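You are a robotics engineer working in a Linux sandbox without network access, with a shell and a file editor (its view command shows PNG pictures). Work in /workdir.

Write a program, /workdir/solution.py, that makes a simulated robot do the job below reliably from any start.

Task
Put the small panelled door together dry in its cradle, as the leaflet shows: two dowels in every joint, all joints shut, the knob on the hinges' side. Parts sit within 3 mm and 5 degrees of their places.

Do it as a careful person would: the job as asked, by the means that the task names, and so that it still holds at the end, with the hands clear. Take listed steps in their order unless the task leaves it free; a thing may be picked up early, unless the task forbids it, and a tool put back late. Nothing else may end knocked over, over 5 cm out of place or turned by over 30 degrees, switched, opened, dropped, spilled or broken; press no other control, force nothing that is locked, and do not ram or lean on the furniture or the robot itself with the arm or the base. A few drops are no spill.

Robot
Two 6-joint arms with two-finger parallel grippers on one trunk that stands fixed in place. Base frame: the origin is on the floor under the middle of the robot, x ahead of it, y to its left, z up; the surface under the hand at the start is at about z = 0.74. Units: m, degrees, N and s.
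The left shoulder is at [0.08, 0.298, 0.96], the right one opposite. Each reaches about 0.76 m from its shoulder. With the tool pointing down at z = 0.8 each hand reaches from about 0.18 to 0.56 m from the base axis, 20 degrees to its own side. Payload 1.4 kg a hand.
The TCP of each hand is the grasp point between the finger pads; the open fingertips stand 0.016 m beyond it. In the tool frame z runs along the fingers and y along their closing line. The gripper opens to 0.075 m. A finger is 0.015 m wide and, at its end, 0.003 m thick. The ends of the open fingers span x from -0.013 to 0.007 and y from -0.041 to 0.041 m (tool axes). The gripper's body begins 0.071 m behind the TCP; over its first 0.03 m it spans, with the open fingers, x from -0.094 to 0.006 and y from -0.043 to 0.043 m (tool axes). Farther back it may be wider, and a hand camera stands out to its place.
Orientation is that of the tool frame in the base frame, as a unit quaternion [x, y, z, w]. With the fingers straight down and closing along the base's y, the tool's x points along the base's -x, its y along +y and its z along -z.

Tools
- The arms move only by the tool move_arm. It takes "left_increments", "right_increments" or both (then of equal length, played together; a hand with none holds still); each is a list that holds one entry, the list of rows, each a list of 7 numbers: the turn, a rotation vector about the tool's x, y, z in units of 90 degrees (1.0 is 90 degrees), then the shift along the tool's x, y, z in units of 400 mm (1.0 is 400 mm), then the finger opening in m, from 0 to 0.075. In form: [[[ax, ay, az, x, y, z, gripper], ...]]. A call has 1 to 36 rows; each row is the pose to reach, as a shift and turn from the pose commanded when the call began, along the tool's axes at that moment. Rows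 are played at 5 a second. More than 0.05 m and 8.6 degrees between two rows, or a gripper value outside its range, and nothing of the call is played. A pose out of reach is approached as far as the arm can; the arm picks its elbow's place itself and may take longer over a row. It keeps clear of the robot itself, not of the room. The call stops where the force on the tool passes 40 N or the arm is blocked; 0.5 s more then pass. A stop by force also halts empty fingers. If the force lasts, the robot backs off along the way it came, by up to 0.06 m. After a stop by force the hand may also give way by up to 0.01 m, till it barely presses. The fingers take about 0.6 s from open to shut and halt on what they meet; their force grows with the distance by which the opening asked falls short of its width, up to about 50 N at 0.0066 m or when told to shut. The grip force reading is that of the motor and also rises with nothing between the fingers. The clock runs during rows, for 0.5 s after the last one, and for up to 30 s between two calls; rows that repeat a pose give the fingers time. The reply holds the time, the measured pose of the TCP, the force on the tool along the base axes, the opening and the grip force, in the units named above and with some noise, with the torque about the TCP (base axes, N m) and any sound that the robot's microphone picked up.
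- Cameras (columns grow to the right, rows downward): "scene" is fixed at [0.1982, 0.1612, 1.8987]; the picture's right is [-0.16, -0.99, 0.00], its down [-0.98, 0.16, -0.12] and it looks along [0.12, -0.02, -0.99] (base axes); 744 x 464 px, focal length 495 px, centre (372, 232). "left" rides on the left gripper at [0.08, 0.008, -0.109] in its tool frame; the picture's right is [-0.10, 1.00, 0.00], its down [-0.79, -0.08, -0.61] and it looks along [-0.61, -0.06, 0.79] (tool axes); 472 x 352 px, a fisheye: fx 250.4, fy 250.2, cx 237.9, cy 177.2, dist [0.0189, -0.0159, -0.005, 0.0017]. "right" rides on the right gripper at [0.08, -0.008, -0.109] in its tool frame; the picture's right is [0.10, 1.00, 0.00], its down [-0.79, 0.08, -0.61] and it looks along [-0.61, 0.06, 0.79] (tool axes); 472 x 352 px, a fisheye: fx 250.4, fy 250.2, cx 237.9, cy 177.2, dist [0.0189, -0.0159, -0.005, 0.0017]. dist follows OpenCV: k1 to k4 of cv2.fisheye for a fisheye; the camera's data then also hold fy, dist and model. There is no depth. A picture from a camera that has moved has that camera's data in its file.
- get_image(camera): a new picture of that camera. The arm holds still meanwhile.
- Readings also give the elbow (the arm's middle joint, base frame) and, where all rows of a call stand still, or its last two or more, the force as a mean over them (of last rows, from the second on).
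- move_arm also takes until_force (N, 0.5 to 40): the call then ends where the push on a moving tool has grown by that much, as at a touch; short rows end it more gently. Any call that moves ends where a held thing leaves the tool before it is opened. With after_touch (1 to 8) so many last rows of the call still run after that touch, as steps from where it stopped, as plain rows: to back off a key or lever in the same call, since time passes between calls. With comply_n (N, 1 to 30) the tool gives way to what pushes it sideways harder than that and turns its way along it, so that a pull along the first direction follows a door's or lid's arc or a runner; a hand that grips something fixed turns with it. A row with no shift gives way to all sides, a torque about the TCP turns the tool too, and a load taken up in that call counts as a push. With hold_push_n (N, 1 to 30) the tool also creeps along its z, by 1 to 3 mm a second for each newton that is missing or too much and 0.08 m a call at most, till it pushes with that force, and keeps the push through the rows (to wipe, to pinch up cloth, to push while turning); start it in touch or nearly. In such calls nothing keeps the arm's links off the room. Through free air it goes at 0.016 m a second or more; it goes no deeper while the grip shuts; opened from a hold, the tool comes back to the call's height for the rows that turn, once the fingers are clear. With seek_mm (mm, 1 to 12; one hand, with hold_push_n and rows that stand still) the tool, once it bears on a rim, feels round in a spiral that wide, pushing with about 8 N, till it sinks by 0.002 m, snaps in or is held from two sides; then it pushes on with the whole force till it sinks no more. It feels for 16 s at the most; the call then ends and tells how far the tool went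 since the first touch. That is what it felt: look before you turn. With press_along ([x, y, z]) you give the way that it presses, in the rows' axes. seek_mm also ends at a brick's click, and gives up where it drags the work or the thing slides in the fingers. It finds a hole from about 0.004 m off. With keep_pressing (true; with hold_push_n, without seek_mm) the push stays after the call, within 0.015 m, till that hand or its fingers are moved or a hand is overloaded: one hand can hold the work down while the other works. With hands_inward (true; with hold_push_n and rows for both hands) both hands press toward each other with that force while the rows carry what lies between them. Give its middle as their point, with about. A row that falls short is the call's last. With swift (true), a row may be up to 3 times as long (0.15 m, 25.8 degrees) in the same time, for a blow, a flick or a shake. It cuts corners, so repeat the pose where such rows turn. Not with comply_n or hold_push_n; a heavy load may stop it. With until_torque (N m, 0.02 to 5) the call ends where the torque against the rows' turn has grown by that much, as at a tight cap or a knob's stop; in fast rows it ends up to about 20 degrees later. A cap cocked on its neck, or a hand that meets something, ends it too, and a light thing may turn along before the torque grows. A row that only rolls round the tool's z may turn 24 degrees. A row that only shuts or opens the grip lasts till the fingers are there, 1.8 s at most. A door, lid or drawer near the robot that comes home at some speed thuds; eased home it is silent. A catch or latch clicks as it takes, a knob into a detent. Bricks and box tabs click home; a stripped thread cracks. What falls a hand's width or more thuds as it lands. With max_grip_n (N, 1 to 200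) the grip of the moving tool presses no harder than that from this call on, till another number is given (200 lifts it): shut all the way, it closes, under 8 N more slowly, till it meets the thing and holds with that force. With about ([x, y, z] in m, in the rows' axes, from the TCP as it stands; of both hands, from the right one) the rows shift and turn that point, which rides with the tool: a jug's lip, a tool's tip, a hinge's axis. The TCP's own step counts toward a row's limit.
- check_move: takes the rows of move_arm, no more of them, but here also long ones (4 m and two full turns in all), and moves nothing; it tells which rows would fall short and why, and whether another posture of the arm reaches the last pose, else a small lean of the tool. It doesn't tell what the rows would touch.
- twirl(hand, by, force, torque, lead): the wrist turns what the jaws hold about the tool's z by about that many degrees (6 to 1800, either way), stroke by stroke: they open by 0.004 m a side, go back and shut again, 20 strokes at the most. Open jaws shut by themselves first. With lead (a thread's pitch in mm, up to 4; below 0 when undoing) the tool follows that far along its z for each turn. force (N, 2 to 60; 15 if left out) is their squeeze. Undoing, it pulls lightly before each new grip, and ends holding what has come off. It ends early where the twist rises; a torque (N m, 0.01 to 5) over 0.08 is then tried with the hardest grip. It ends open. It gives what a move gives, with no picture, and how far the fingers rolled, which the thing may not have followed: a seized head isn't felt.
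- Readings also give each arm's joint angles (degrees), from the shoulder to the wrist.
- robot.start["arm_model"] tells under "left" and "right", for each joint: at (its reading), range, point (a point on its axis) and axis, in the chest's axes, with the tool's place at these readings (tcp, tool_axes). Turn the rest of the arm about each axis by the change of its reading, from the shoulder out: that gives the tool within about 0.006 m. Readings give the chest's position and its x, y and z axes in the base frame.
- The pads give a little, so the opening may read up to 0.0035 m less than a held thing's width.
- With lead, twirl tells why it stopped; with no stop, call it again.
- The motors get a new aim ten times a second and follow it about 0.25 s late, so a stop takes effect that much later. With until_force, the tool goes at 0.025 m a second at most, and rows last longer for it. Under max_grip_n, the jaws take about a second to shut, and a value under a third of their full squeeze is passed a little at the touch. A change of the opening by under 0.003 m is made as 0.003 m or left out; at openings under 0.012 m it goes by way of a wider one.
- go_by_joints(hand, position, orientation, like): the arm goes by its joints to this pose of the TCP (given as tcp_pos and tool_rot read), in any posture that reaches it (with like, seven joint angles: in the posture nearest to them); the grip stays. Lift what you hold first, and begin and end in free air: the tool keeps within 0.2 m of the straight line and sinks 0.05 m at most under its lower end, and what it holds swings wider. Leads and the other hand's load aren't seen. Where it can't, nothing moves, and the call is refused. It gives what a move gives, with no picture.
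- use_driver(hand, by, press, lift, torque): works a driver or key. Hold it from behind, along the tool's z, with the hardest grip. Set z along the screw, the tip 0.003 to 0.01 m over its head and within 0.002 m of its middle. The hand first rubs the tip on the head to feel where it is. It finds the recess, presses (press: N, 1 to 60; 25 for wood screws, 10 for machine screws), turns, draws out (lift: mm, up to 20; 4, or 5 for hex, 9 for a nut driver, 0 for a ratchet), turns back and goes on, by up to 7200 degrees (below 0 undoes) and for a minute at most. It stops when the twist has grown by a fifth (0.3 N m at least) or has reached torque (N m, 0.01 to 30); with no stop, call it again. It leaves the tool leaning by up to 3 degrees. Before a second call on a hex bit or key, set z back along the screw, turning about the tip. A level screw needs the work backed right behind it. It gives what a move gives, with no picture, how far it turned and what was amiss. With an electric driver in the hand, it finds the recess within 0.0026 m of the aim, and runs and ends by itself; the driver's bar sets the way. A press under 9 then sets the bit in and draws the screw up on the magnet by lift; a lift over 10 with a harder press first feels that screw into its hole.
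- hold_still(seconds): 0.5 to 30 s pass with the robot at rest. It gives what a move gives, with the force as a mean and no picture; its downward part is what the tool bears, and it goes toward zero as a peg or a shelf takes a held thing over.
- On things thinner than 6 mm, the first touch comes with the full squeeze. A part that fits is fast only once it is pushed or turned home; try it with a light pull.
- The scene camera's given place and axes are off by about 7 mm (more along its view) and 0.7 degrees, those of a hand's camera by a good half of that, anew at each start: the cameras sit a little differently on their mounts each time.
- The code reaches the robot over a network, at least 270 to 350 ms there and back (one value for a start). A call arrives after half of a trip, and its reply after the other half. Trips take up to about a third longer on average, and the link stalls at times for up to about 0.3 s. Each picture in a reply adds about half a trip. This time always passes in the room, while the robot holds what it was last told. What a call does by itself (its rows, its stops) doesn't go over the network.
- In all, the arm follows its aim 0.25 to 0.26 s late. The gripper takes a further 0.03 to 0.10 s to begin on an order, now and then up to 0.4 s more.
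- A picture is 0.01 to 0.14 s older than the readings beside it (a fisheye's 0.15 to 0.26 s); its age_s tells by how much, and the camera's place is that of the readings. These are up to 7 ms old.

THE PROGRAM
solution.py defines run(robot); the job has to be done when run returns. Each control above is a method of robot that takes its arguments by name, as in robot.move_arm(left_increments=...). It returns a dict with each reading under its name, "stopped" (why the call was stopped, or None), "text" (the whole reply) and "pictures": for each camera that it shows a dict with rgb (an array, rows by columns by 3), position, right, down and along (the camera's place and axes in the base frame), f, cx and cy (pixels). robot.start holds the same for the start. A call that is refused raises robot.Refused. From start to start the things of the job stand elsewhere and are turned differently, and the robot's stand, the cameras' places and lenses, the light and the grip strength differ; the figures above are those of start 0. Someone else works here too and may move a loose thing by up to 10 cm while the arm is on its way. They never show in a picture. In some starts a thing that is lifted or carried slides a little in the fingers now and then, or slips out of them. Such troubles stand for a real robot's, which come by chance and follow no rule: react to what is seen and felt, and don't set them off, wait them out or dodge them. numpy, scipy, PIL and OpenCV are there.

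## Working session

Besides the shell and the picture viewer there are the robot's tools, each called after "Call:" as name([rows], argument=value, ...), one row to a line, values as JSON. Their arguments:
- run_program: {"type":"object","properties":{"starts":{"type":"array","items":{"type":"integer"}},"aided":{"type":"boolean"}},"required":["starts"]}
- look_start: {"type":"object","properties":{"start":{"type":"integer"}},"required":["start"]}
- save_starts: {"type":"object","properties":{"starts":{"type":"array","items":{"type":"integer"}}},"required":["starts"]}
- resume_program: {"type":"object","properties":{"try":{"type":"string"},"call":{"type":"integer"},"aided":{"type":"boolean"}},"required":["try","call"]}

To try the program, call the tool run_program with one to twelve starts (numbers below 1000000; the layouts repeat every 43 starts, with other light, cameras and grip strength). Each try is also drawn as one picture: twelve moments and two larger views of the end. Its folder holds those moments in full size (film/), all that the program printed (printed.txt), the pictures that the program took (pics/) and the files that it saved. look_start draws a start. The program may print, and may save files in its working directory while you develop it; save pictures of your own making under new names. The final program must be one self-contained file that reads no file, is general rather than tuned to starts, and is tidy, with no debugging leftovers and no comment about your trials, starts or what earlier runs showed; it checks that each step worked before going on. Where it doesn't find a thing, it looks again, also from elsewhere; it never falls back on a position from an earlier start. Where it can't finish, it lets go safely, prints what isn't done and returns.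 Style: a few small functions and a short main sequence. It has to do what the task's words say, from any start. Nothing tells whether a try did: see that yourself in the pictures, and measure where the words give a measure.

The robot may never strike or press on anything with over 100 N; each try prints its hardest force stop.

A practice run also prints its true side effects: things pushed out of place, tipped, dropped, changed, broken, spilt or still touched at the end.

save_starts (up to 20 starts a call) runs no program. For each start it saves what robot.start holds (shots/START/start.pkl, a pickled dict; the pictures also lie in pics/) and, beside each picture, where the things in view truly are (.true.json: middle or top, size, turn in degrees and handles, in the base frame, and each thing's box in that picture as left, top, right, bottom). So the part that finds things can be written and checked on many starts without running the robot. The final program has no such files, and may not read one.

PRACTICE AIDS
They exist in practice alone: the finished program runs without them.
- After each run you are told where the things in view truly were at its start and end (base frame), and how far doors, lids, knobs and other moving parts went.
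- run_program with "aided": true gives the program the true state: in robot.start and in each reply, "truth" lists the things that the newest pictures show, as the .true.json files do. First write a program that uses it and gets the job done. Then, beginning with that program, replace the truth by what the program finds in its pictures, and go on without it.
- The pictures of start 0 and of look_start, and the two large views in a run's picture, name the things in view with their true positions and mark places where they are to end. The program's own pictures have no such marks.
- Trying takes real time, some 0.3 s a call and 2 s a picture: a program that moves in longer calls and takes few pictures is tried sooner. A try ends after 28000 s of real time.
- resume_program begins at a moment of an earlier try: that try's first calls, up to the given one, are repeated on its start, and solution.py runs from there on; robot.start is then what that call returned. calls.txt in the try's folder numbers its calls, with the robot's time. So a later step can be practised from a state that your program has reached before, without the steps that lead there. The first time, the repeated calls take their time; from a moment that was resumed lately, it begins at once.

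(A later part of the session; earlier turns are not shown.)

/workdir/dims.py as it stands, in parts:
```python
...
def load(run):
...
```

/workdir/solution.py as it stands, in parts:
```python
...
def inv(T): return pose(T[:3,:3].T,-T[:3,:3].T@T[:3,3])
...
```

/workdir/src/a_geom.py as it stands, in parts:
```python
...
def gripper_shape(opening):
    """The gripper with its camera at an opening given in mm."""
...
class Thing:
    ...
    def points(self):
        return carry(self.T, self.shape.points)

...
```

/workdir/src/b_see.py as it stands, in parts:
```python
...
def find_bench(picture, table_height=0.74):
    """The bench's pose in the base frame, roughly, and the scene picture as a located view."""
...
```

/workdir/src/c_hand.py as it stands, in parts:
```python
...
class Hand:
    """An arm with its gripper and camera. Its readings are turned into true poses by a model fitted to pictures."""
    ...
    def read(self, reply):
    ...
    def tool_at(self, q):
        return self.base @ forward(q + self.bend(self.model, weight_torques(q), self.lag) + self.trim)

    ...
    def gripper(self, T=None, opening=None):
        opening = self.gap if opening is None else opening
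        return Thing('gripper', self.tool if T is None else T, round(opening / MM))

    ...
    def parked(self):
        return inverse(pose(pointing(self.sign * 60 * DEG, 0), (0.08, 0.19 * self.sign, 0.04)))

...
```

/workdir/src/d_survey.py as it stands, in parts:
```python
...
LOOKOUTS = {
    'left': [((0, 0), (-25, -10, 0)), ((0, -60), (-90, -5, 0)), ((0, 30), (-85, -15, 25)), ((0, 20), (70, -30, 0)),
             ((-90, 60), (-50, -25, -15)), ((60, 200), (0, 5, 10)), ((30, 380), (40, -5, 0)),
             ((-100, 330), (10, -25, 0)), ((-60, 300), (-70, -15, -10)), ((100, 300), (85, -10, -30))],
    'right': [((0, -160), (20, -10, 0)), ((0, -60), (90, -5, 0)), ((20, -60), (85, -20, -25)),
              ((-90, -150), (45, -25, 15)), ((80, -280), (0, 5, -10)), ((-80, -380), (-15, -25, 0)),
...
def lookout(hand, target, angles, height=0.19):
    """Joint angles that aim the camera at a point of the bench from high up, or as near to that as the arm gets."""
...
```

```bash
cd /workdir; ls; wc -l src/*; cat src/a_geom.py
```

```text
an1.py
ba1.py
ba2.py
ba3.py
crop.py
dims.py
findcr.py
kin0.py
lib.py
lib0.py
mont.py
old
ortho.py
pics
runs
shots
solution.py
src
start0
v
  308 src/a_geom.py
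  171 src/b_see.py
  168 src/c_hand.py
   42 src/d_survey.py
   16 src/x_collect.py
  705 total
"""Puts the small panelled door together in its cradle.

All places are kept in the bench frame: origin on the table under the middle of the cradle, y along the
cradle, z up. Things are found and followed by fitting their edges to the pictures.
"""
from dataclasses import dataclass
from functools import cached_property, lru_cache
from itertools import product

import cv2
import numpy as np
from scipy import ndimage
from scipy.optimize import least_squares
from scipy.spatial import ConvexHull
from scipy.spatial.transform import Rotation

MM = 0.001
DEG = np.pi / 180
UP = np.array([0.0, 0.0, 1.0])


class Trouble(Exception):
    """A step did not work."""


# ---------------------------------------------------------------- poses

def rx(a):
    c, s = np.cos(a), np.sin(a)
    return np.array([[1, 0, 0], [0, c, -s], [0, s, c]])


def ry(a):
    c, s = np.cos(a), np.sin(a)
    return np.array([[c, 0, s], [0, 1, 0], [-s, 0, c]])


def rz(a):
    c, s = np.cos(a), np.sin(a)
    return np.array([[c, -s, 0], [s, c, 0], [0, 0, 1]])


def pose(R=np.eye(3), p=(0, 0, 0)):
    T = np.eye(4)
    T[:3, :3], T[:3, 3] = R, p
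    return T


def inv(T):
    return pose(T[:3, :3].T, -T[:3, :3].T @ T[:3, 3])


def twist(x):
    """The pose for a shift and a rotation vector."""
    return pose(cv2.Rodrigues(np.array(x[3:], float))[0], x[:3])


def untwist(T):
    return np.r_[T[:3, 3], Rotation.from_matrix(T[:3, :3]).as_rotvec()]


def offset(A, B):
    """Shift and rotation vector that lead from A to B, in the outer axes."""
    return untwist(pose(B[:3, :3] @ A[:3, :3].T, B[:3, 3] - A[:3, 3]))


def shifted(T, d):
    return pose(T[:3, :3], T[:3, 3] + d)


def carry(T, points):
    return np.asarray(points) @ T[:3, :3].T + T[:3, 3]


def length(v):
    return np.linalg.norm(v, axis=-1)


def pointing(yaw, pitch, roll=0.0):
    """Tool axes: fingers down, leaning by pitch towards the heading yaw."""
    return rz(yaw) @ ry(-pitch) @ rx(roll) @ np.diag([-1.0, 1.0, -1.0])


# ---------------------------------------------------------------- an arm, from its foot

JOINT_LOW = np.array([-148, -88, -70, -178, -88, -118]) * DEG
JOINT_HIGH = np.array([148, 118, 85, -2, 88, 118]) * DEG
WRIST_TO_TCP = np.array([0.044, 0, 0.1663])


def links(q):
    """The tool's pose, a point on each joint's axis, and these axes."""
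    turret = rz(q[0])
    shoulder = turret @ [0.02, 0, 0]
    elbow = shoulder + turret @ ry(q[1]) @ [0, 0, 0.264]
    wrist = elbow + turret @ ry(q[1] + q[2]) @ [0.245, 0, 0.06]
    pitched = turret @ ry(q[1] + q[2] + q[3])
    centre = wrist + pitched @ [0, 0, -0.074]
    R = pitched @ rx(q[4]) @ rz(q[5]) @ pointing(0, 0)
    return (pose(R, centre + R @ WRIST_TO_TCP), np.array([0 * UP, shoulder, elbow, wrist, centre, centre]),
            np.array([UP, turret[:, 1], turret[:, 1], turret[:, 1], pitched[:, 0], -R[:, 2]]))


def forward(q):
    return links(q)[0]


def jacobian(q):
    T, points, axes = links(q)
    return np.vstack([np.cross(axes, T[:3, 3] - points).T, axes.T])


def inverse(T):
    """Joint angles for a tool pose; the elbow is straight where the pose is too far."""
    centre = T[:3, 3] - T[:3, :3] @ WRIST_TO_TCP
    turn = np.arctan2(centre[1], centre[0])
    M = rz(-turn) @ T[:3, :3] @ pointing(0, 0)
    pitch = np.arctan2(M[0, 2], M[2, 2])
    out = np.hypot(*centre[:2]) - 0.02 + 0.074 * np.sin(pitch)
    high = centre[2] + 0.074 * np.cos(pitch)
    upper, lower = 0.264, np.hypot(0.245, 0.06)
    bend = np.arccos(np.clip((out ** 2 + high ** 2 - upper ** 2 - lower ** 2) / (2 * upper * lower), -1, 1))
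    shoulder = np.arctan2(out, high) - np.arctan2(lower * np.sin(bend), upper + lower * np.cos(bend))
    elbow = bend - np.arctan2(0.245, 0.06)
    return np.array([turn, shoulder, elbow, pitch - shoulder - elbow,
                     np.arcsin(np.clip(-M[1, 2], -1, 1)), np.arctan2(M[1, 0], M[1, 1])])


def room(q):
    """The least angle that any joint has left."""
    return min((q - JOINT_LOW).min(), (JOINT_HIGH - q).min())


def weight_torques(q):
    """About what each joint bears of the arm's own weight."""
    T, points, axes = links(q)
    centres = np.vstack([(points[1:5] + points[2:6]) / 2, carry(T, [-0.035, 0, -0.095])])
    weights = np.outer([14.4, 9.6, 4.6, 3.9, 7.4], -UP)
    return np.array([np.cross(centres - points[j], weights)[max(j - 1, 0):].sum(0) @ axes[j] for j in range(6)])


# ---------------------------------------------------------------- shapes, given in mm

def line(a, b, step=4):
    """Samples of a straight edge: rows of point and direction."""
    a, span = np.array(a, float), np.subtract(b, a)
    n = max(1, round(length(span) / step))
    return np.c_[(a + span * (np.arange(n)[:, None] + 0.5) / n) * MM, np.tile(span / length(span), (n, 1))]


def chain(points, step=4):
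    return np.vstack([line(a, b, step) for a, b in zip(points, points[1:])])


def rectangle(x0, x1, y0, y1, z, step=4):
    return chain([(x0, y0, z), (x1, y0, z), (x1, y1, z), (x0, y1, z), (x0, y0, z)], step)


def ring(x, y, z, radius, n=14):
    a = (np.arange(n) + 0.5) * 2 * np.pi / n
    return np.c_[np.c_[x + radius * np.cos(a), y + radius * np.sin(a), z + 0 * a] * MM, -np.sin(a), np.cos(a), 0 * a]


def box_edges(x0, x1, y0, y1, z0, z1, step=4):
    posts = [line((x, y, z0), (x, y, z1), step) for x in (x0, x1) for y in (y0, y1)]
    return np.vstack([rectangle(x0, x1, y0, y1, z0, step), rectangle(x0, x1, y0, y1, z1, step), *posts])


def hull(points):
    """A convex solid as twelve planes."""
    return np.resize(np.unique(ConvexHull(np.array(points) * MM).equations.round(6), axis=0), (12, 4))


def box(x0, x1, y0, y1, z0, z1):
    return hull(list(product((x0, x1), (y0, y1), (z0, z1))))


def rod(x, y, radius, z0, z1):
    return hull([(x + radius * np.cos(a), y + radius * np.sin(a), z)
                 for a in np.arange(10) * np.pi / 5 for z in (z0, z1)])


def distance(solids, points):
    """How far each point lies from the nearest solid at least; below zero inside."""
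    return (solids[..., :3] @ points.T + solids[..., 3:]).max(1).min(0)


def hidden(eye, points, solids, grown):
    """Which points lie behind the solids when these are grown by so much?"""
    out = np.zeros(len(points), bool)
    for planes in solids:
        rate = planes[:, :3] @ (points - eye).T
        rate[rate == 0] = 1e-12
        meets = (grown - planes[:, :3] @ eye - planes[:, 3])[:, None] / rate
        out |= np.where(rate < 0, meets, 0).max(0).clip(0) < np.where(rate < 0, 1, meets).min(0).clip(None, 1)
    return out


class Shape:
    """Convex solids, the edges that show in pictures, and points that outline it for clearances."""

    def __init__(self, boxes, edges=None, solids=(), outline=()):
        self.solids = np.array([box(*b) for b in boxes] + list(solids))
        self.edges = np.vstack(edges or [box_edges(*b) for b in boxes])
        self.points = np.vstack([box_edges(*b, step=5) for b in boxes] + list(outline))[:, :3]


HOLES = [joint + side for joint in (-125, 0, 125) for side in (-11, 11)]
RACK_HOLES = [(19.7 + x, -325.3 + y) for x in (-22.5, 22.5) for y in range(-90, 91, 36)]
STILE_TOP, RAIL_TOP = 45, 155


def bench_shape():
    """The cradle with the hinge stile, the dowel rack and the table's rim."""
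    boxes = [(-12, 12, -150, 150, 0, STILE_TOP), (-23, 63.2, -435.3, -215.5, 0, 22)]
    edges = [rectangle(-12, 12, -150, 150, STILE_TOP, 6), rectangle(-23, 63.2, -435.3, -215.5, 22, 7),
             rectangle(-255, 415.5, -605.5, 602, 0, 20)]
    edges += [ring(0, y, STILE_TOP, 5.1) for y in HOLES] + [ring(x, y, 22, 5.4, 8) for x, y in RACK_HOLES]
    for s in (-1, 1):
        boxes += [(-40, 40, s * 151, s * 170, 0, 28.2), (s * 28.2, s * 40, -170, 170, 0, 6)]
        edges += [rectangle(-3, 3, s * 19.2, s * 106, STILE_TOP, 7)]
        edges += [line((-40, s * 170, z), (40, s * 170, z), 6) for z in (0, 28.2)]
        for t, (near, far) in product((-1, 1), ((33.1, 57), (126.3, 170))):
            boxes += [(t * 13, t * 40, s * near, s * far, 0, 28.2)]
            top = [(13, near), (40, near), (40, far)] + [(13, far)] * (far < 170)
            edges += [chain([(t * x, s * y, 28.2) for x, y in top], 6)]
            edges += [line((t * 40, s * y, 6), (t * 40, s * y, 28.2), 6) for y in (near, far)]
        edges += [line((s * x, a, 6), (s * x, a + 66, 6), 7) for x in (28.2, 40) for a in (-125, -33, 59)]
    return Shape(boxes, edges)


def rail_shape(grooves):
    edges = [box_edges(-12, 12, -25, 25, -55, 55, 3)] + [ring(0, y, z, 5.1) for y in (-11, 11) for z in (-55, 55)]
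    for s, z in product(grooves, (-55, 55)):
        edges += [chain([(-3, s * 25, z), (-3, s * 19, z), (3, s * 19, z), (3, s * 25, z)], 2),
                  line((np.sign(z) * 3, s * 25, -55), (np.sign(z) * 3, s * 25, 55))]
    return Shape([(-12, 12, -25, 25, -55, 55)], edges)


SHAPES = {
    'bench': bench_shape(),
    'dowel': Shape([], [ring(0, 0, z, 4.5, 12) for z in (-20, 20)], [rod(0, 0, 5.1, -20, 20)],
                   [ring(0, 0, z, 5, 8) for z in range(-20, 21, 5)]),
    'end rail': rail_shape([1]),
    'middle rail': rail_shape([-1, 1]),
    'panel': Shape([(-2.5, 2.5, -43, 43, -60, 60)]),
    'knob stile': Shape([(-12, 12, -150, 150, -22.5, 22.5), (-34, -12, -11, 11, -11, 11)],
                        [box_edges(-12, 12, -150, 150, -22.5, 22.5, 5)]),
    'stand': Shape([(-25, 25, -115, 115, 0, 20)]),
    'leaflet and tin': Shape([(285, 375, 450, 540, 0, 120)], None,
                             [hull([(x, y, z) for x, z in ((170, 0), (300, 300), (430, 300), (430, 0))
                                    for y in (-600, -50)])]),
}

FINGER_BACK = [(13.5, 3.0), (6.5, 4.3), (-7.5, 6.9), (-12.5, 8.1), (-17.5, 10.0), (-27.5, 14.0), (-47.5, 22.6)]


@lru_cache(None)
def gripper_shape(opening):
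    """The gripper with its camera at an opening given in mm."""
    solids, outline, edges = [], [], []
    for s in (-1, 1):
        def section(z, thick):
            return [(x, s * (opening / 2 + y), z) for x, y in ((6.7, 0), (6.7, thick), (z - 18, thick), (z - 18, 0))]
        for a, b in (((16, 3), (-12, 8)), ((-12, 8), (-52, 25)), ((-52, 25), (-71, 26))):
            solids += [hull(section(*a) + section(*b))]
            outline += [line(p, q) for p, q in zip(section(*a), section(*b))]
        outline += [chain(section(16, 3) + section(16, 3)[:1], 3)]
        edges += [chain([(6.5, s * (opening / 2 + y), z) for z, y in FINGER_BACK], 2),
                  line((-11.3, s * opening / 2, 5), (-31.4, s * (opening / 2 + 1.2), -14), 2),
                  line((6.5, s * (opening / 2 + 1), 15.5), (6.5, s * (opening / 2 + 2), 15.5), 0.15)]
    boxes = [(-94, 7, -45, 45, -101, -66), (-90, 0, -45, 45, -210, -101), (0, 65, -15, 15, -150, -118),
             (65, 108, -25, 25, -145, -100)]
    shape = Shape([], edges, solids + [box(*b) for b in boxes], outline + [box_edges(*b, step=9) for b in boxes])
    shape.seen = shape.solids[:-2]
    return shape


@dataclass(eq=False)
class Thing:
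    kind: str
    T: np.ndarray
    opening: int = 0

    @property
    def shape(self):
        return gripper_shape(self.opening) if self.kind == 'gripper' else SHAPES[self.kind]

    @property
    def at(self):
        return self.T[:3, 3]

    def solids(self):
        return self.shape.solids @ inv(self.T)

    def points(self):
        return carry(self.T, self.shape.points)

    def edges(self, eye):
        """Its edge samples that face an eye, in its own frame."""
        edges, eye = self.shape.edges, carry(inv(self.T), eye)
        if self.kind == 'gripper':
            return edges
        if self.kind == 'dowel':
            x, y = 5 * eye[:2] / max(length(eye[:2]), 1e-9)
            edges = np.vstack([edges] + [line((s * y, -s * x, -18), (s * y, -s * x, 18), 2.5) for s in (-1, 1)])
        return edges[~hidden(eye, edges[:, :3], self.shape.solids, -0.7 * MM)]
```

```bash
cd /workdir; cat src/b_see.py; cat src/c_hand.py
```

```text
# ---------------------------------------------------------------- pictures

class View:
    """A picture with its camera's pose T, and the gripper that shows in it."""

    def __init__(self, picture, T, gripper=None):
        self.rgb, self.T, self.gripper = np.asarray(picture['rgb']), T, gripper
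        self.focal = np.array([picture['f'], picture.get('fy', picture['f'])])
        self.centre = np.array([picture['cx'], picture['cy']])
        self.fisheye = picture.get('dist')

    @property
    def eye(self):
        return self.T[:3, 3]

    @cached_property
    def tones(self):
        """Brightness and red minus blue, in linear light."""
        light = cv2.GaussianBlur((self.rgb.astype(np.float32) / 255 + 0.02) ** 2, (0, 0), 0.6)
        return np.dstack([light.mean(-1), 1.3 * (light[..., 0] - light[..., 2])])

    @cached_property
    def warmth(self):
        """Below zero on the blue table, above on wood."""
        colour = cv2.GaussianBlur(self.rgb.astype(np.float32), (0, 0), 0.7) + 6
        return np.log(colour[..., 0] / colour[..., 2])

    def project(self, points, T=None):
        T = self.T if T is None else T
        local = (points - T[:3, 3]) @ T[:3, :3]
        if self.fisheye is None:
            return local[..., :2] / local[..., 2:] * self.focal + self.centre
        off_axis = np.maximum(np.hypot(local[..., 0], local[..., 1]), 1e-9)
        angle = np.minimum(np.arctan2(off_axis, local[..., 2]), 1.5)
        radius = angle * np.polyval([*self.fisheye[::-1], 1], angle ** 2)
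        return local[..., :2] * (radius / off_axis)[..., None] * self.focal + self.centre

    def shows(self, uv):
        inside = np.all((uv > 4) & (uv < np.array(self.rgb.shape[1::-1]) - 5), axis=-1)
        return inside if self.fisheye is None else inside & (length(uv - self.centre) < 255)

    def blockers(self, things):
        solids = [t.solids() for t in things]
        if self.gripper:
            solids.append(self.gripper.shape.seen @ inv(self.gripper.T))
        return np.concatenate(solids or [np.zeros((0, 12, 4))])

    def open_edges(self, thing, others):
        """The thing's edge samples that this view can see."""
        edges = thing.edges(self.eye)
        edges = edges[self.shows(self.project(carry(thing.T, edges[:, :3])))]
        if thing.kind == 'gripper' or not len(edges):
            return edges
        points = carry(thing.T, edges[:, :3])
        points += (self.eye - points) * (2.5 * MM / length(self.eye - points))[:, None]
        return edges[~hidden(self.eye, points, self.blockers([t for t in others if t is not thing]), 0.8 * MM)]

    def find_edges(self, points, directions, reach):
        """Per edge sample: pixels that it moves across per metre, pixels to the edge found, and its strength."""
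        uv = self.project(points)
        rates = np.stack([self.project(points + 1e-4 * axis) - uv for axis in np.eye(3)], -1) / 1e-4
        along = (rates @ directions[..., None])[..., 0]
        along /= length(along)[:, None] + 1e-9
        across, steps = along[:, ::-1] * [1, -1], np.arange(-reach - 1, reach + 1.01, 0.5)
        strip = uv[:, None] + steps[:, None] * across[:, None]
        profile = sum(sample(self.tones, strip + k * along[:, None], cv2.INTER_CUBIC) for k in (-1, 0, 1)) / 3
        slope = 4 * length(profile[:, 2:] - profile[:, :-2]) / profile[..., 0].mean(1)[:, None].clip(1e-3) ** 0.75
        before, here, after, steps = slope[:, :-2], slope[:, 1:-1], slope[:, 2:], steps[2:-2]
        peaks = here * ((here >= before) & (here > after))
        best = np.arange(len(uv)), (np.minimum(peaks, 1 + 0.2 * peaks) * np.exp(-1.5 * (steps / reach) ** 2)).argmax(1)
        fine = (before - after)[best] / np.minimum((before - 2 * here + after)[best], -1e-6)
        return (across[:, None] @ rates)[:, 0], steps[best[1]] + 0.25 * fine.clip(-1, 1), peaks[best]


def sample(image, uv, how=cv2.INTER_LINEAR):
    return cv2.remap(image, uv.astype(np.float32), None, how, borderMode=cv2.BORDER_REPLICATE)


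@dataclass
class Fit:
    T: np.ndarray
    information: np.ndarray
    support: float
    samples: int


def spread(*sigmas):
    """Standard deviations of a pose, from three in mm and three in degrees."""
    return np.maximum(np.array(sigmas, float), 1e-3) * ([MM] * 3 + [DEG] * 3)


def align(thing, views, others, sigma, pivot=None, reaches=(4, 3, 2, 1.5)):
    """Fits a thing's edges to the views. It may move by about sigma in the axes of the pivot."""
    pivot = thing.T if pivot is None else pivot
    seen = [(view, edges) for view in views if len(edges := view.open_edges(thing, others))]
    x, T = np.zeros(6), thing.T
    if not seen:
        return Fit(T, np.zeros((6, 6)), 0.0, 0)
    for reach in reaches:
        found = []
        for view, edges in seen:
            points = carry(T, edges[:, :3])
            rates, gap, strength = view.find_edges(points, edges[:, 3:] @ T[:3, :3].T, reach)
            turning = np.cross(points - carry(pivot, x[:3]), rates)
            found.append(np.c_[rates @ pivot[:3, :3], turning @ pivot[:3, :3], gap, strength])
        found = np.vstack(found)
        J, gap, trust = found[:, :6], found[:, 6], np.clip(2 * found[:, 7] - 0.4, 0, 1)
        step = np.zeros(6)
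        for width in (0.8, 0.5, 0.3, 0.25):
            weight = 4 * trust / (1 + ((gap - J @ step) / (width * reach)) ** 2) ** 2
            information = J.T @ (weight[:, None] * J)
            step = np.linalg.solve(information + np.diag(sigma ** -2.0), J.T @ (weight * gap) - x / sigma ** 2)
        x += step
        T = pivot @ twist(x) @ inv(pivot) @ thing.T
    return Fit(T, information, np.mean(trust * (abs(gap - J @ step) < 0.6)), len(gap))


BENCH = Thing('bench', np.eye(4))


def locate(view, others, sigma, reaches=(4, 3, 2, 1.5)):
    """Corrects a view's pose by the edges of the bench."""
    fit = align(BENCH, [view], others, sigma, view.T, reaches)
    view.T = inv(fit.T) @ view.T
    if view.gripper:
        view.gripper.T = inv(fit.T) @ view.gripper.T
    return fit


def bench_pattern():
    """Points on the cradle and the rack (+1) and on the table just beside them (-1)."""
    wood = [rectangle(-8, 8, -145, 145, STILE_TOP, 15), rectangle(-18, 58, -430, -220, 22, 15)]
    wood += [rectangle(-35, 35, s * 131, s * 165, 28, 12) for s in (-1, 1)]
    table = [rectangle(-50, 50, -180, 180, 14, 15), rectangle(-33, 73, -445, -205, 12, 15)]
    wood, table = np.vstack(wood)[:, :3], np.vstack(table)[:, :3]
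    return np.vstack([wood, table]), np.r_[np.ones(len(wood)) / len(wood), -np.ones(len(table)) / len(table)]


def best_pose(view, poses):
    """Of these camera poses, the one that lays the bench's pattern best on the picture."""
    points, signs = bench_pattern()
    if view.gripper:
        free = ~hidden(view.eye, points, view.blockers([]), 0)
        points, signs = points[free], signs[free]
    wood = cv2.GaussianBlur(np.clip(4 * view.warmth, -1, 1), (0, 0), 1.5)
    uv = np.array([view.project(points, T) for T in poses])
    return poses[np.argmax((sample(wood, uv) * view.shows(uv)) @ signs)]


def camera_pose(picture):
    axes = np.array([picture['right'], picture['down'], picture['along']]).T
    return pose(Rotation.from_matrix(axes).as_matrix(), picture['position'])


def find_bench(picture, table_height=0.74):
    """The bench's pose in the base frame, roughly, and the scene picture as a located view."""
    given = camera_pose(picture)
    view = View(picture, given)

    def seen_from(places):
        return [inv(pose(rz(a), (x, y, table_height))) @ given for x, y, a in places]
    places = product(np.arange(0.28, 0.68, 0.012), np.arange(-0.25, 0.35, 0.012), np.arange(-12, 13, 3) * DEG)
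    x, y, _, _, _, a = untwist(given @ inv(best_pose(view, seen_from(places))))
    near = np.arange(-4, 5)
    view.T = best_pose(view, seen_from(product(x + 3 * MM * near, y + 3 * MM * near, a + 0.7 * DEG * near)))
    bench = given @ inv(view.T)
    if locate(view, [], spread(20, 20, 20, 1, 1, 1), (5, 4, 3, 2, 1.5)).support < 0.4:
        raise Trouble('the cradle is not to be seen')
    return bench, view


# ---------------------------------------------------------------- a hand

# The model of an arm: foot (6), joint zeros (6), sag per torque (6), play (6), camera on its mount (6).
MODEL_SPREAD = np.r_[spread(20, 20, 3, 0.3, 0.3, 2), np.array([0.01, 2, 2, 2, 3, 1]) * DEG,
                     np.array([0.001, 0.15, 0.3, 0.8, 1.0, 0.5]) * DEG, np.array([0.1, 0.02, 0.02, 0.03, 0.1, 0.1]) * DEG,
                     spread(4, 4, 9, 0.5, 0.5, 0.5)]
JOINT_SCATTER = np.array([0.06, 0.03, 0.04, 0.07, 0.12, 0.15]) * DEG
PLAY = 0.14 * DEG


class Hand:
    """An arm with its gripper and camera. Its readings are turned into true poses by a model fitted to pictures."""

    def __init__(self, robot, side):
        self.robot, self.side, self.sign = robot, side, 1 if side == 'left' else -1
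        self.foot = pose(p=(0.06, 0.3 * self.sign, 0.96))
        self.stand = self.foot
        self.model, self.trim, self.sightings, self.finger_fits = np.zeros(30), np.zeros(6), [], []
        self.opening, self.lag, self.q = 0.075, np.zeros(6), None
        self.read(robot.start)
        self.aim = self.q
        self.mount = inv(self.foot @ forward(self.q)) @ camera_pose(robot.start['pictures'][side])

    def read(self, reply):
        R = Rotation.from_quat(reply[f'{self.side}_tool_rot']).as_matrix()
        q = inverse(inv(self.foot) @ pose(R, reply[f'{self.side}_tcp_pos']))
        if self.q is not None:
            self.lag = np.clip(self.lag + (q - self.q) / PLAY, -1, 1)
        self.q, self.reply = q, reply
        self.gap = reply[f'{self.side}_opening']
        self.force = np.array(reply[f'{self.side}_wrist_force'])

    @staticmethod
    def bend(model, torques, lag):
        """True joint angles less the read ones."""
        return model[6:12] + model[12:18] * torques + model[18:24] * lag

    @property
    def base(self):
        return self.stand @ twist(self.model[:6])

    @property
    def camera(self):
        return self.mount @ twist(self.model[24:])

    def tool_at(self, q):
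        return self.base @ forward(q + self.bend(self.model, weight_torques(q), self.lag) + self.trim)

    @property
    def tool(self):
        return self.tool_at(self.q)

    def joints_for(self, T):
        """The readings at which the tool truly has this pose."""
        q = inverse(inv(self.base) @ T)
        return q - self.bend(self.model, weight_torques(q), self.lag) - self.trim

    def gripper(self, T=None, opening=None):
        opening = self.gap if opening is None else opening
        return Thing('gripper', self.tool if T is None else T, round(opening / MM))

    def play_rows(self, joints, **options):
        """Moves through these joint angles, one row each."""
        for first in range(0, len(joints), 36):
            back = inv(forward(self.aim))
            rows = [untwist(back @ forward(q)) for q in joints[first:first + 36]]
            rows = [[*map(float, row[3:] / (90 * DEG)), *map(float, row[:3] / 0.4), self.opening] for row in rows]
            self.read(self.robot.move_arm(**{f'{self.side}_increments': [rows]}, **options))
            self.aim = joints[first:first + 36][-1]
            if self.reply['stopped']:
                print('STOPPED', self.reply['text'])
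                self.aim = self.q
                raise Trouble(f"the {self.side} arm was stopped: {self.reply['stopped']}")

    def travel(self, waypoints, step=0.04, rest=1):
        """Moves by the joints through the waypoints, in rows of at most step that ease in and out."""
        joints, last = [], self.aim
        for q in waypoints:
            poses = [forward(last + (q - last) * k / 8) for k in range(9)]
            moves = np.array([offset(a, b) for a, b in zip(poses, poses[1:])])
            need = 8 * max(length(moves[:, :3]).max() / step, length(moves[:, 3:]).max() / (8 * DEG))
            n = max(1, int(np.ceil(1.3 * need)))
            share = np.arange(1, n + 1) / n
            joints += [last + (q - last) * (s - 0.29 * np.sin(2 * np.pi * s) / (2 * np.pi)) for s in share]
            last = q
        self.play_rows(joints + [last] * rest)

    def go_by_joints(self, q):
        T = self.foot @ forward(q)
        self.read(self.robot.go_by_joints(hand=self.side, position=T[:3, 3].tolist(),
                                          orientation=Rotation.from_matrix(T[:3, :3]).as_quat().tolist()))
        self.aim = q

    def parked(self):
        return inverse(pose(pointing(self.sign * 60 * DEG, 0), (0.08, 0.19 * self.sign, 0.04)))

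    def set_opening(self, opening, **options):
        self.opening = float(opening)
        self.play_rows([self.aim] * 2, **options)

    def picture(self):
        picture = self.robot.get_image(camera=self.side)['pictures'][self.side]
        return View(picture, self.tool @ self.camera, self.gripper())

    def fit_fingers(self, view):
        """Notes where the fingers show, which tells how the camera sits on its mount."""
        fingers = self.gripper(view.T @ inv(self.camera))
        if not self.finger_fits:
            dark = cv2.GaussianBlur(np.log(view.rgb.max(-1).astype(np.float32) + 10), (0, 0), 1)
            outside, inside = (carry(fingers.T, fingers.shape.edges[:, :3]) + d for d in self.finger_rims(fingers))
            poses = [view.T @ pose(p=np.array(d) * MM) for d in product(range(-12, 13, 2), range(-12, 13, 2),
                                                                       range(-27, 28, 3))]
            contrast = [sample(dark, np.array([view.project(p, T) for T in poses])).mean(1) for p in (outside, inside)]
            fingers.T = view.T @ inv(poses[np.argmax(contrast[0] - contrast[1])]) @ fingers.T
        fit = align(fingers, [view], [], spread(5, 5, 9, 0.4, 0.4, 0.4), view.T)
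        if fit.support > 0.5:
            self.finger_fits.append((inv(fit.T) @ view.T, np.linalg.cholesky(fit.information / 4 + np.eye(6)).T))
        return fit

    @staticmethod
    def finger_rims(fingers):
        """Shifts that take the fingers' edge samples just off the fingers and just onto them."""
        edges = fingers.shape.edges
        outward = np.sign(edges[:, 1] * edges[:, 0])[:, None] * fingers.T[:3, 1]
        return 1.5 * MM * outward, -1.5 * MM * outward

    def note(self, view, fit):
        """Keeps a located view for the model."""
        axes = view.T[:3, :3]
        tool = self.base @ forward(self.q)
        rates = np.kron(np.eye(2), self.base[:3, :3]) @ jacobian(self.q)
        rates[:3] += np.cross(rates[3:].T, view.eye - tool[:3, 3]).T
        rates = np.kron(np.eye(2), axes.T) @ rates * JOINT_SCATTER
        doubt = 2 * np.linalg.inv(fit.information + np.eye(6)) + rates @ rates.T
        self.sightings.append((self.q, weight_torques(self.q), self.lag, view.T, np.linalg.inv(np.linalg.cholesky(doubt))))

    def refit(self):
        def misfit(model):
            base, camera = self.stand @ twist(model[:6]), self.mount @ twist(model[24:])
            parts = [weight @ untwist(inv(T) @ base @ forward(q + self.bend(model, torques, lag)) @ camera)
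                     for q, torques, lag, T, weight in self.sightings]
            parts += [weight @ untwist(inv(T) @ camera) for T, weight in self.finger_fits]
            return np.concatenate([*parts, model / MODEL_SPREAD])
        fit = least_squares(misfit, self.model, x_scale=MODEL_SPREAD, loss='soft_l1', f_scale=2, max_nfev=6)
        self.model, self.trim = fit.x, np.zeros(6)
        return fit

    def look_from_afar(self, others):
        """A picture for the survey. It is searched for the bench and improves the model."""
        view = self.picture()
        fingers = self.fit_fingers(view)
        if len(self.finger_fits) == 1:
            self.refit()
            view.T = self.tool @ self.camera
        wide = 7 if not self.sightings else 3 if len(self.sightings) < 4 else 1
        turns = product(*[np.arange(-n, n + 0.01, s) * DEG for n, s in ((wide, 0.7), (wide, 0.7), (0.8 * wide, 0.8))])
        view.T = best_pose(view, [view.T @ twist([0, 0, 0, *turn]) for turn in turns])
        view.gripper.T = view.T @ inv(self.camera)
        fit = locate(view, others, spread(*[4 * wide] * 3, *[0.7 * wide] * 3), (2 + wide, 1 + wide, 4, 3, 2, 1.5))
        print(self.side, 'fingers %.2f bench %.2f %d' % (fingers.support, fit.support, fit.samples),
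              (untwist(inv(self.tool @ self.camera) @ view.T) / spread(1, 1, 1, 1, 1, 1)).round(1))
        if fit.support < 0.4 or fit.samples < 100:
            return None
        self.note(view, fit)
        self.refit()
        return view
```

```bash
cd /workdir; cat src/d_survey.py src/x_collect.py lib.py; ls shots | head -60; ls tries 2>/dev/null
```

```text
# ---------------------------------------------------------------- the survey

# Where each hand looks from: a point on the bench, and the tool's yaw, pitch and roll in degrees.
LOOKOUTS = {
    'left': [((0, 0), (-25, -10, 0)), ((0, -60), (-90, -5, 0)), ((0, 30), (-85, -15, 25)), ((0, 20), (70, -30, 0)),
             ((-90, 60), (-50, -25, -15)), ((60, 200), (0, 5, 10)), ((30, 380), (40, -5, 0)),
             ((-100, 330), (10, -25, 0)), ((-60, 300), (-70, -15, -10)), ((100, 300), (85, -10, -30))],
    'right': [((0, -160), (20, -10, 0)), ((0, -60), (90, -5, 0)), ((20, -60), (85, -20, -25)),
              ((-90, -150), (45, -25, 15)), ((80, -280), (0, 5, -10)), ((-80, -380), (-15, -25, 0)),
              ((30, -330), (-80, -20, 20)), ((0, -330), (80, -20, -20))],
}


def lookout(hand, target, angles, height=0.19):
    """Joint angles that aim the camera at a point of the bench from high up, or as near to that as the arm gets."""
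    R = pointing(*np.array(angles) * DEG)
    sight = R @ (-0.5, 0, 0.866)
    eye = np.array([*target, 0]) * MM + sight * (height + 0.11) / sight[2]
    place = eye - R @ hand.mount[:3, 3]
    place[2] = max(place[2], height)
    outward = (place - hand.base[:3, 3]) * (1, 1, 0)
    for back in sorted(np.arange(-0.2, 0.4, 0.01), key=abs):
        q = hand.joints_for(pose(R, place - back * outward / length(outward)))
        if room(q) > 4 * DEG and length(forward(q)[:2, 3]) > 0.15:
            return q
    return None


def tour(hand):
    views = []
    for k, (target, angles) in enumerate(LOOKOUTS[hand.side]):
        q = lookout(hand, target, angles)
        if q is None:
            print('no lookout', k)
            continue
        hand.opening = 0.03 if k % 4 == 1 else 0.075
        hand.travel([q], rest=2)
        views.append(hand.look_from_afar([]))
    hand.travel([hand.parked()])
    return [view for view in views if view]


import pickle, time
def run(robot):
    np.set_printoptions(precision=2, suppress=True, linewidth=160)
    hands = [Hand(robot, side) for side in ('left', 'right')]
    for hand in hands:
        hand.go_by_joints(hand.parked())
    bench, scene = find_bench(robot.get_image(camera='scene')['pictures']['scene'])
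    views = [scene]
    for hand in hands:
        hand.stand = inv(bench) @ hand.foot
        views += tour(hand)
    state = dict(views=[dict(rgb=v.rgb, T=v.T, focal=v.focal, centre=v.centre, fisheye=v.fisheye, gripper=v.gripper and (v.gripper.T, v.gripper.opening)) for v in views],
                 hands=[{k: v for k, v in h.__dict__.items() if k not in ('robot', 'reply')} for h in hands], bench=bench)
    pickle.dump(state, open('state.pkl', 'wb'))
    print('\n' * 3000, len(views), 'views', time.process_time())
import glob,pickle,json,sys,time
for f in sorted(glob.glob('/workdir/src/[a-w]_*.py')): exec(compile(open(f).read(),f,'exec'))
np.set_printoptions(precision=2,suppress=True,linewidth=180)
def save(name,ims,cols=2,s=1.0):
    ims=[cv2.resize(i,None,fx=s,fy=s,interpolation=cv2.INTER_CUBIC if s>=1 else cv2.INTER_AREA) for i in ims]
    H=max(i.shape[0] for i in ims); W=max(i.shape[1] for i in ims)
    ims=[cv2.copyMakeBorder(i,0,H-i.shape[0],0,W-i.shape[1],0) for i in ims]
    while len(ims)%cols: ims.append(ims[0]*0)
    cv2.imwrite('/workdir/v/'+name+'.png',np.vstack([np.hstack(ims[i:i+cols]) for i in range(0,len(ims),cols)])[...,::-1])
def mkview(d):
    v=View.__new__(View); v.__dict__=dict(d); v.gripper=d['gripper'] and Thing('gripper',*d['gripper']); return v
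def overlay(v,things,s=2,col=(255,0,0),others=None):
    im=cv2.resize(v.rgb,None,fx=s,fy=s,interpolation=cv2.INTER_CUBIC)
    for t in things:
        e=v.open_edges(t,[o for o in (others or things) if o.kind!='gripper'])
        for u in v.project(carry(t.T,e[:,:3])): cv2.circle(im,tuple((((u+.5)*s-.5)*16).astype(int)),10,col,-1,shift=4)
    return im
0
1
10
11
12
13
14
15
16
17
18
19
2
20
21
22
23
24
25
26
27
28
29
3
30
31
32
33
34
35
36
37
38
39
4
40
41
42
43
44
5
6
7
8
86
9
```

View /workdir/start0/pics/000_scene.png

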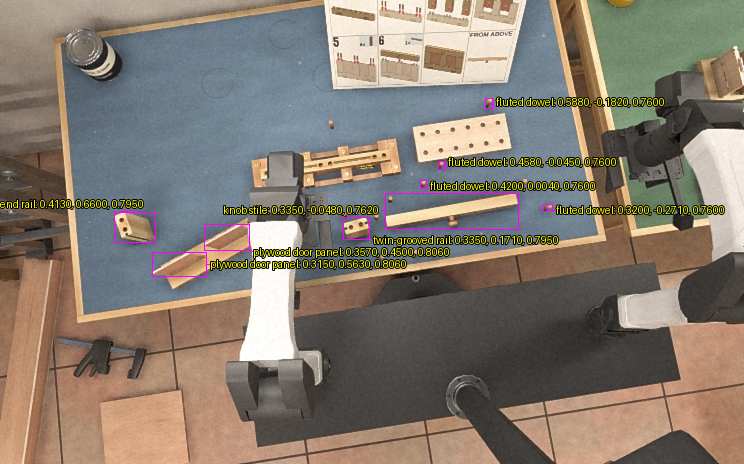

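View /workdir/start0/pics/000_left.png

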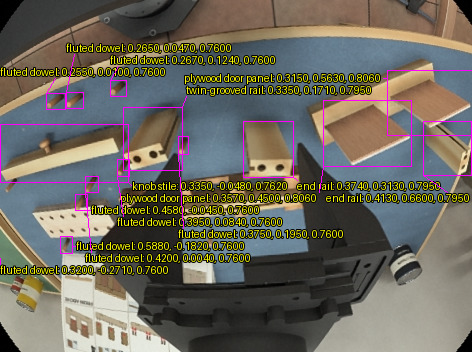

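```bash
cd /workdir; ls runs runs/*; cat shots/0/pics/*scene*.true.json | head -c 5000; ls shots/0 shots/0/pics
```

```text
runs:
002_start1
005_start0
006_start0
006_start43
007_start0
008_start0

runs/002_start1:
pics

runs/005_start0:
calls.txt
film
film.png
pics
printed.txt
solution.py

runs/006_start0:
cal.pkl
calls.txt
film
film.png
log.pkl
m.pkl
pics
printed.txt
solution.py

runs/006_start43:
cal.pkl
calls.txt
film
film.png
log.pkl
m.pkl
pics
printed.txt
solution.py

runs/007_start0:
calls.txt
film
film.png
pics
printed.txt
solution.py

runs/008_start0:
calls.txt
film
film.png
pics
printed.txt
solution.py
{"time_s": 0.0, "things": [{"name": "knob stile", "centre": [0.335, -0.048, 0.762], "size": [0.3, 0.046, 0.045], "yaw": -89.0, "tilt": 0, "foot_top_z": [0.74, 0.785], "box": [385, 193, 518, 229]}, {"name": "end rail", "centre": [0.374, 0.313, 0.795], "size": [0.05, 0.024, 0.11], "yaw": -98.0, "tilt": 0, "foot_top_z": [0.74, 0.85]}, {"name": "twin-grooved rail", "centre": [0.335, 0.171, 0.795], "size": [0.05, 0.024, 0.11], "yaw": 97.0, "tilt": 0, "foot_top_z": [0.74, 0.85], "box": [343, 217, 369, 239]}, {"name": "end rail", "centre": [0.413, 0.66, 0.795], "size": [0.05, 0.024, 0.11], "yaw": -166.0, "tilt": 0, "foot_top_z": [0.74, 0.85], "box": [114, 212, 155, 242]}, {"name": "plywood door panel", "centre": [0.315, 0.563, 0.806], "size": [0.086, 0.005, 0.12], "yaw": -69.0, "tilt": 0, "foot_top_z": [0.746, 0.866], "box": [152, 252, 206, 276]}, {"name": "plywood door panel", "centre": [0.357, 0.45, 0.806], "size": [0.086, 0.005, 0.12], "yaw": -69.0, "tilt": 0, "foot_top_z": [0.746, 0.866], "box": [204, 224, 249, 250]}, {"name": "fluted dowel", "centre": [0.255, 0.01, 0.76], "size": [0.01, 0.01, 0.04], "yaw": 90.0, "tilt": 0, "foot_top_z": [0.74, 0.78]}, {"name": "fluted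 dowel", "centre": [0.267, 0.124, 0.76], "size": [0.01, 0.01, 0.04], "yaw": 43.0, "tilt": 0, "foot_top_z": [0.74, 0.78]}, {"name": "fluted dowel", "centre": [0.36, 0.123, 0.76], "size": [0.01, 0.01, 0.04], "yaw": -177.0, "tilt": 0, "foot_top_z": [0.74, 0.78]}, {"name": "fluted dowel", "centre": [0.588, -0.182, 0.76], "size": [0.01, 0.01, 0.04], "yaw": 179.0, "tilt": 0, "foot_top_z": [0.74, 0.78], "box": [485, 98, 492, 108]}, {"name": "fluted dowel", "centre": [0.458, -0.045, 0.76], "size": [0.01, 0.01, 0.04], "yaw": 120.0, "tilt": 0, "foot_top_z": [0.74, 0.78], "box": [438, 161, 444, 169]}, {"name": "fluted dowel", "centre": [0.395, 0.084, 0.76], "size": [0.01, 0.01, 0.04], "yaw": -167.0, "tilt": 0, "foot_top_z": [0.74, 0.78]}, {"name": "fluted dowel", "centre": [0.375, 0.195, 0.76], "size": [0.01, 0.01, 0.04], "yaw": -150.0, "tilt": 0, "foot_top_z": [0.74, 0.78]}, {"name": "fluted dowel", "centre": [0.265, 0.047, 0.76], "size": [0.01, 0.01, 0.04], "yaw": 160.0, "tilt": 0, "foot_top_z": [0.74, 0.78]}, {"name": "fluted dowel", "centre": [0.42, 0.004, 0.76], "size": [0.01, 0.01, 0.04], "yaw": 122.0, "tilt": 0, "foot_top_z": [0.74, 0.78], "box": [420, 180, 426, 188]}, {"name": "fluted dowel", "centre": [0.32, -0.271, 0.76], "size": [0.01, 0.01, 0.04], "yaw": -129.0, "tilt": 0, "foot_top_z": [0.74, 0.78], "box": [543, 204, 552, 211]}]}shots/0:
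pics
start.pkl

shots/0/pics:
000_left.json
000_left.png
000_left.true.json
000_right.json
000_right.png
000_right.true.json
000_scene.json
000_scene.png
000_scene.true.json
```

```bash
cd /workdir; python3 - <<'E'
import re
s=open('src/d_survey.py').read()
s=s.replace('''def lookout(hand, target, angles, height=0.19):''','''def lookout(hand, target, angles, height=0.18):''')
s=s.replace('''(height + 0.11) / sight[2]''','''(height + 0.12) / sight[2]''')
s=s.replace('''    place[2] = max(place[2], height)
''','''    place[2] = max(place[2], height - (gripper_shape(75).points @ R[2]).min())
''')
open('src/d_survey.py','w').write(s)
E
cat > t_look.py <<'E'
from lib import *
class R: pass
for st in (0,2,32,36,38):
    r=R(); r.start=pickle.load(open(f'shots/{st}/start.pkl','rb'))
    bench,scene=find_bench(r.start['pictures']['scene'])
    for side in ('left','right'):
        h=Hand(r,side); h.stand=inv(bench)@h.foot
        last=h.parked(); out=[]
        for t,a in LOOKOUTS[side]+[None,]*0:
            q=lookout(h,t,a)
            if q is None: out.append('none'); continue
            low=min(h.gripper(h.tool_at(last+(q-last)*k/10),.075).points()[:,2].min() for k in range(11))
            out.append(int(low*1000)); last=q
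        q=h.parked();out.append(int(1000*min(h.gripper(h.tool_at(last+(q-last)*k/10),.075).points()[:,2].min() for k in range(11))))
        print(st,side,out)
E
python3 t_look.py
```

```text
0 left [180, 178, 180, 149, 'none', 164, 178, 177, 177, 154, 179]
0 right [180, 178, 177, 179, 179, 174, 155, 148, 179]
2 left [179, 177, 179, 152, 'none', 170, 179, 174, 176, 159, 179]
2 right [179, 178, 177, 'none', 175, 172, 164, 148, 180]
32 left [179, 178, 177, 145, 'none', 167, 178, 177, 177, 150, 179]
32 right [179, 178, 177, 'none', 173, 178, 167, 151, 179]
36 left [180, 178, 177, 146, 'none', 165, 178, 178, 177, 153, 180]
36 right [180, 178, 177, 'none', 171, 176, 158, 146, 180]
38 left [180, 178, 177, 146, 'none', 165, 178, 177, 177, 153, 180]
38 right [179, 178, 177, 'none', 171, 175, 157, 146, 180]
```

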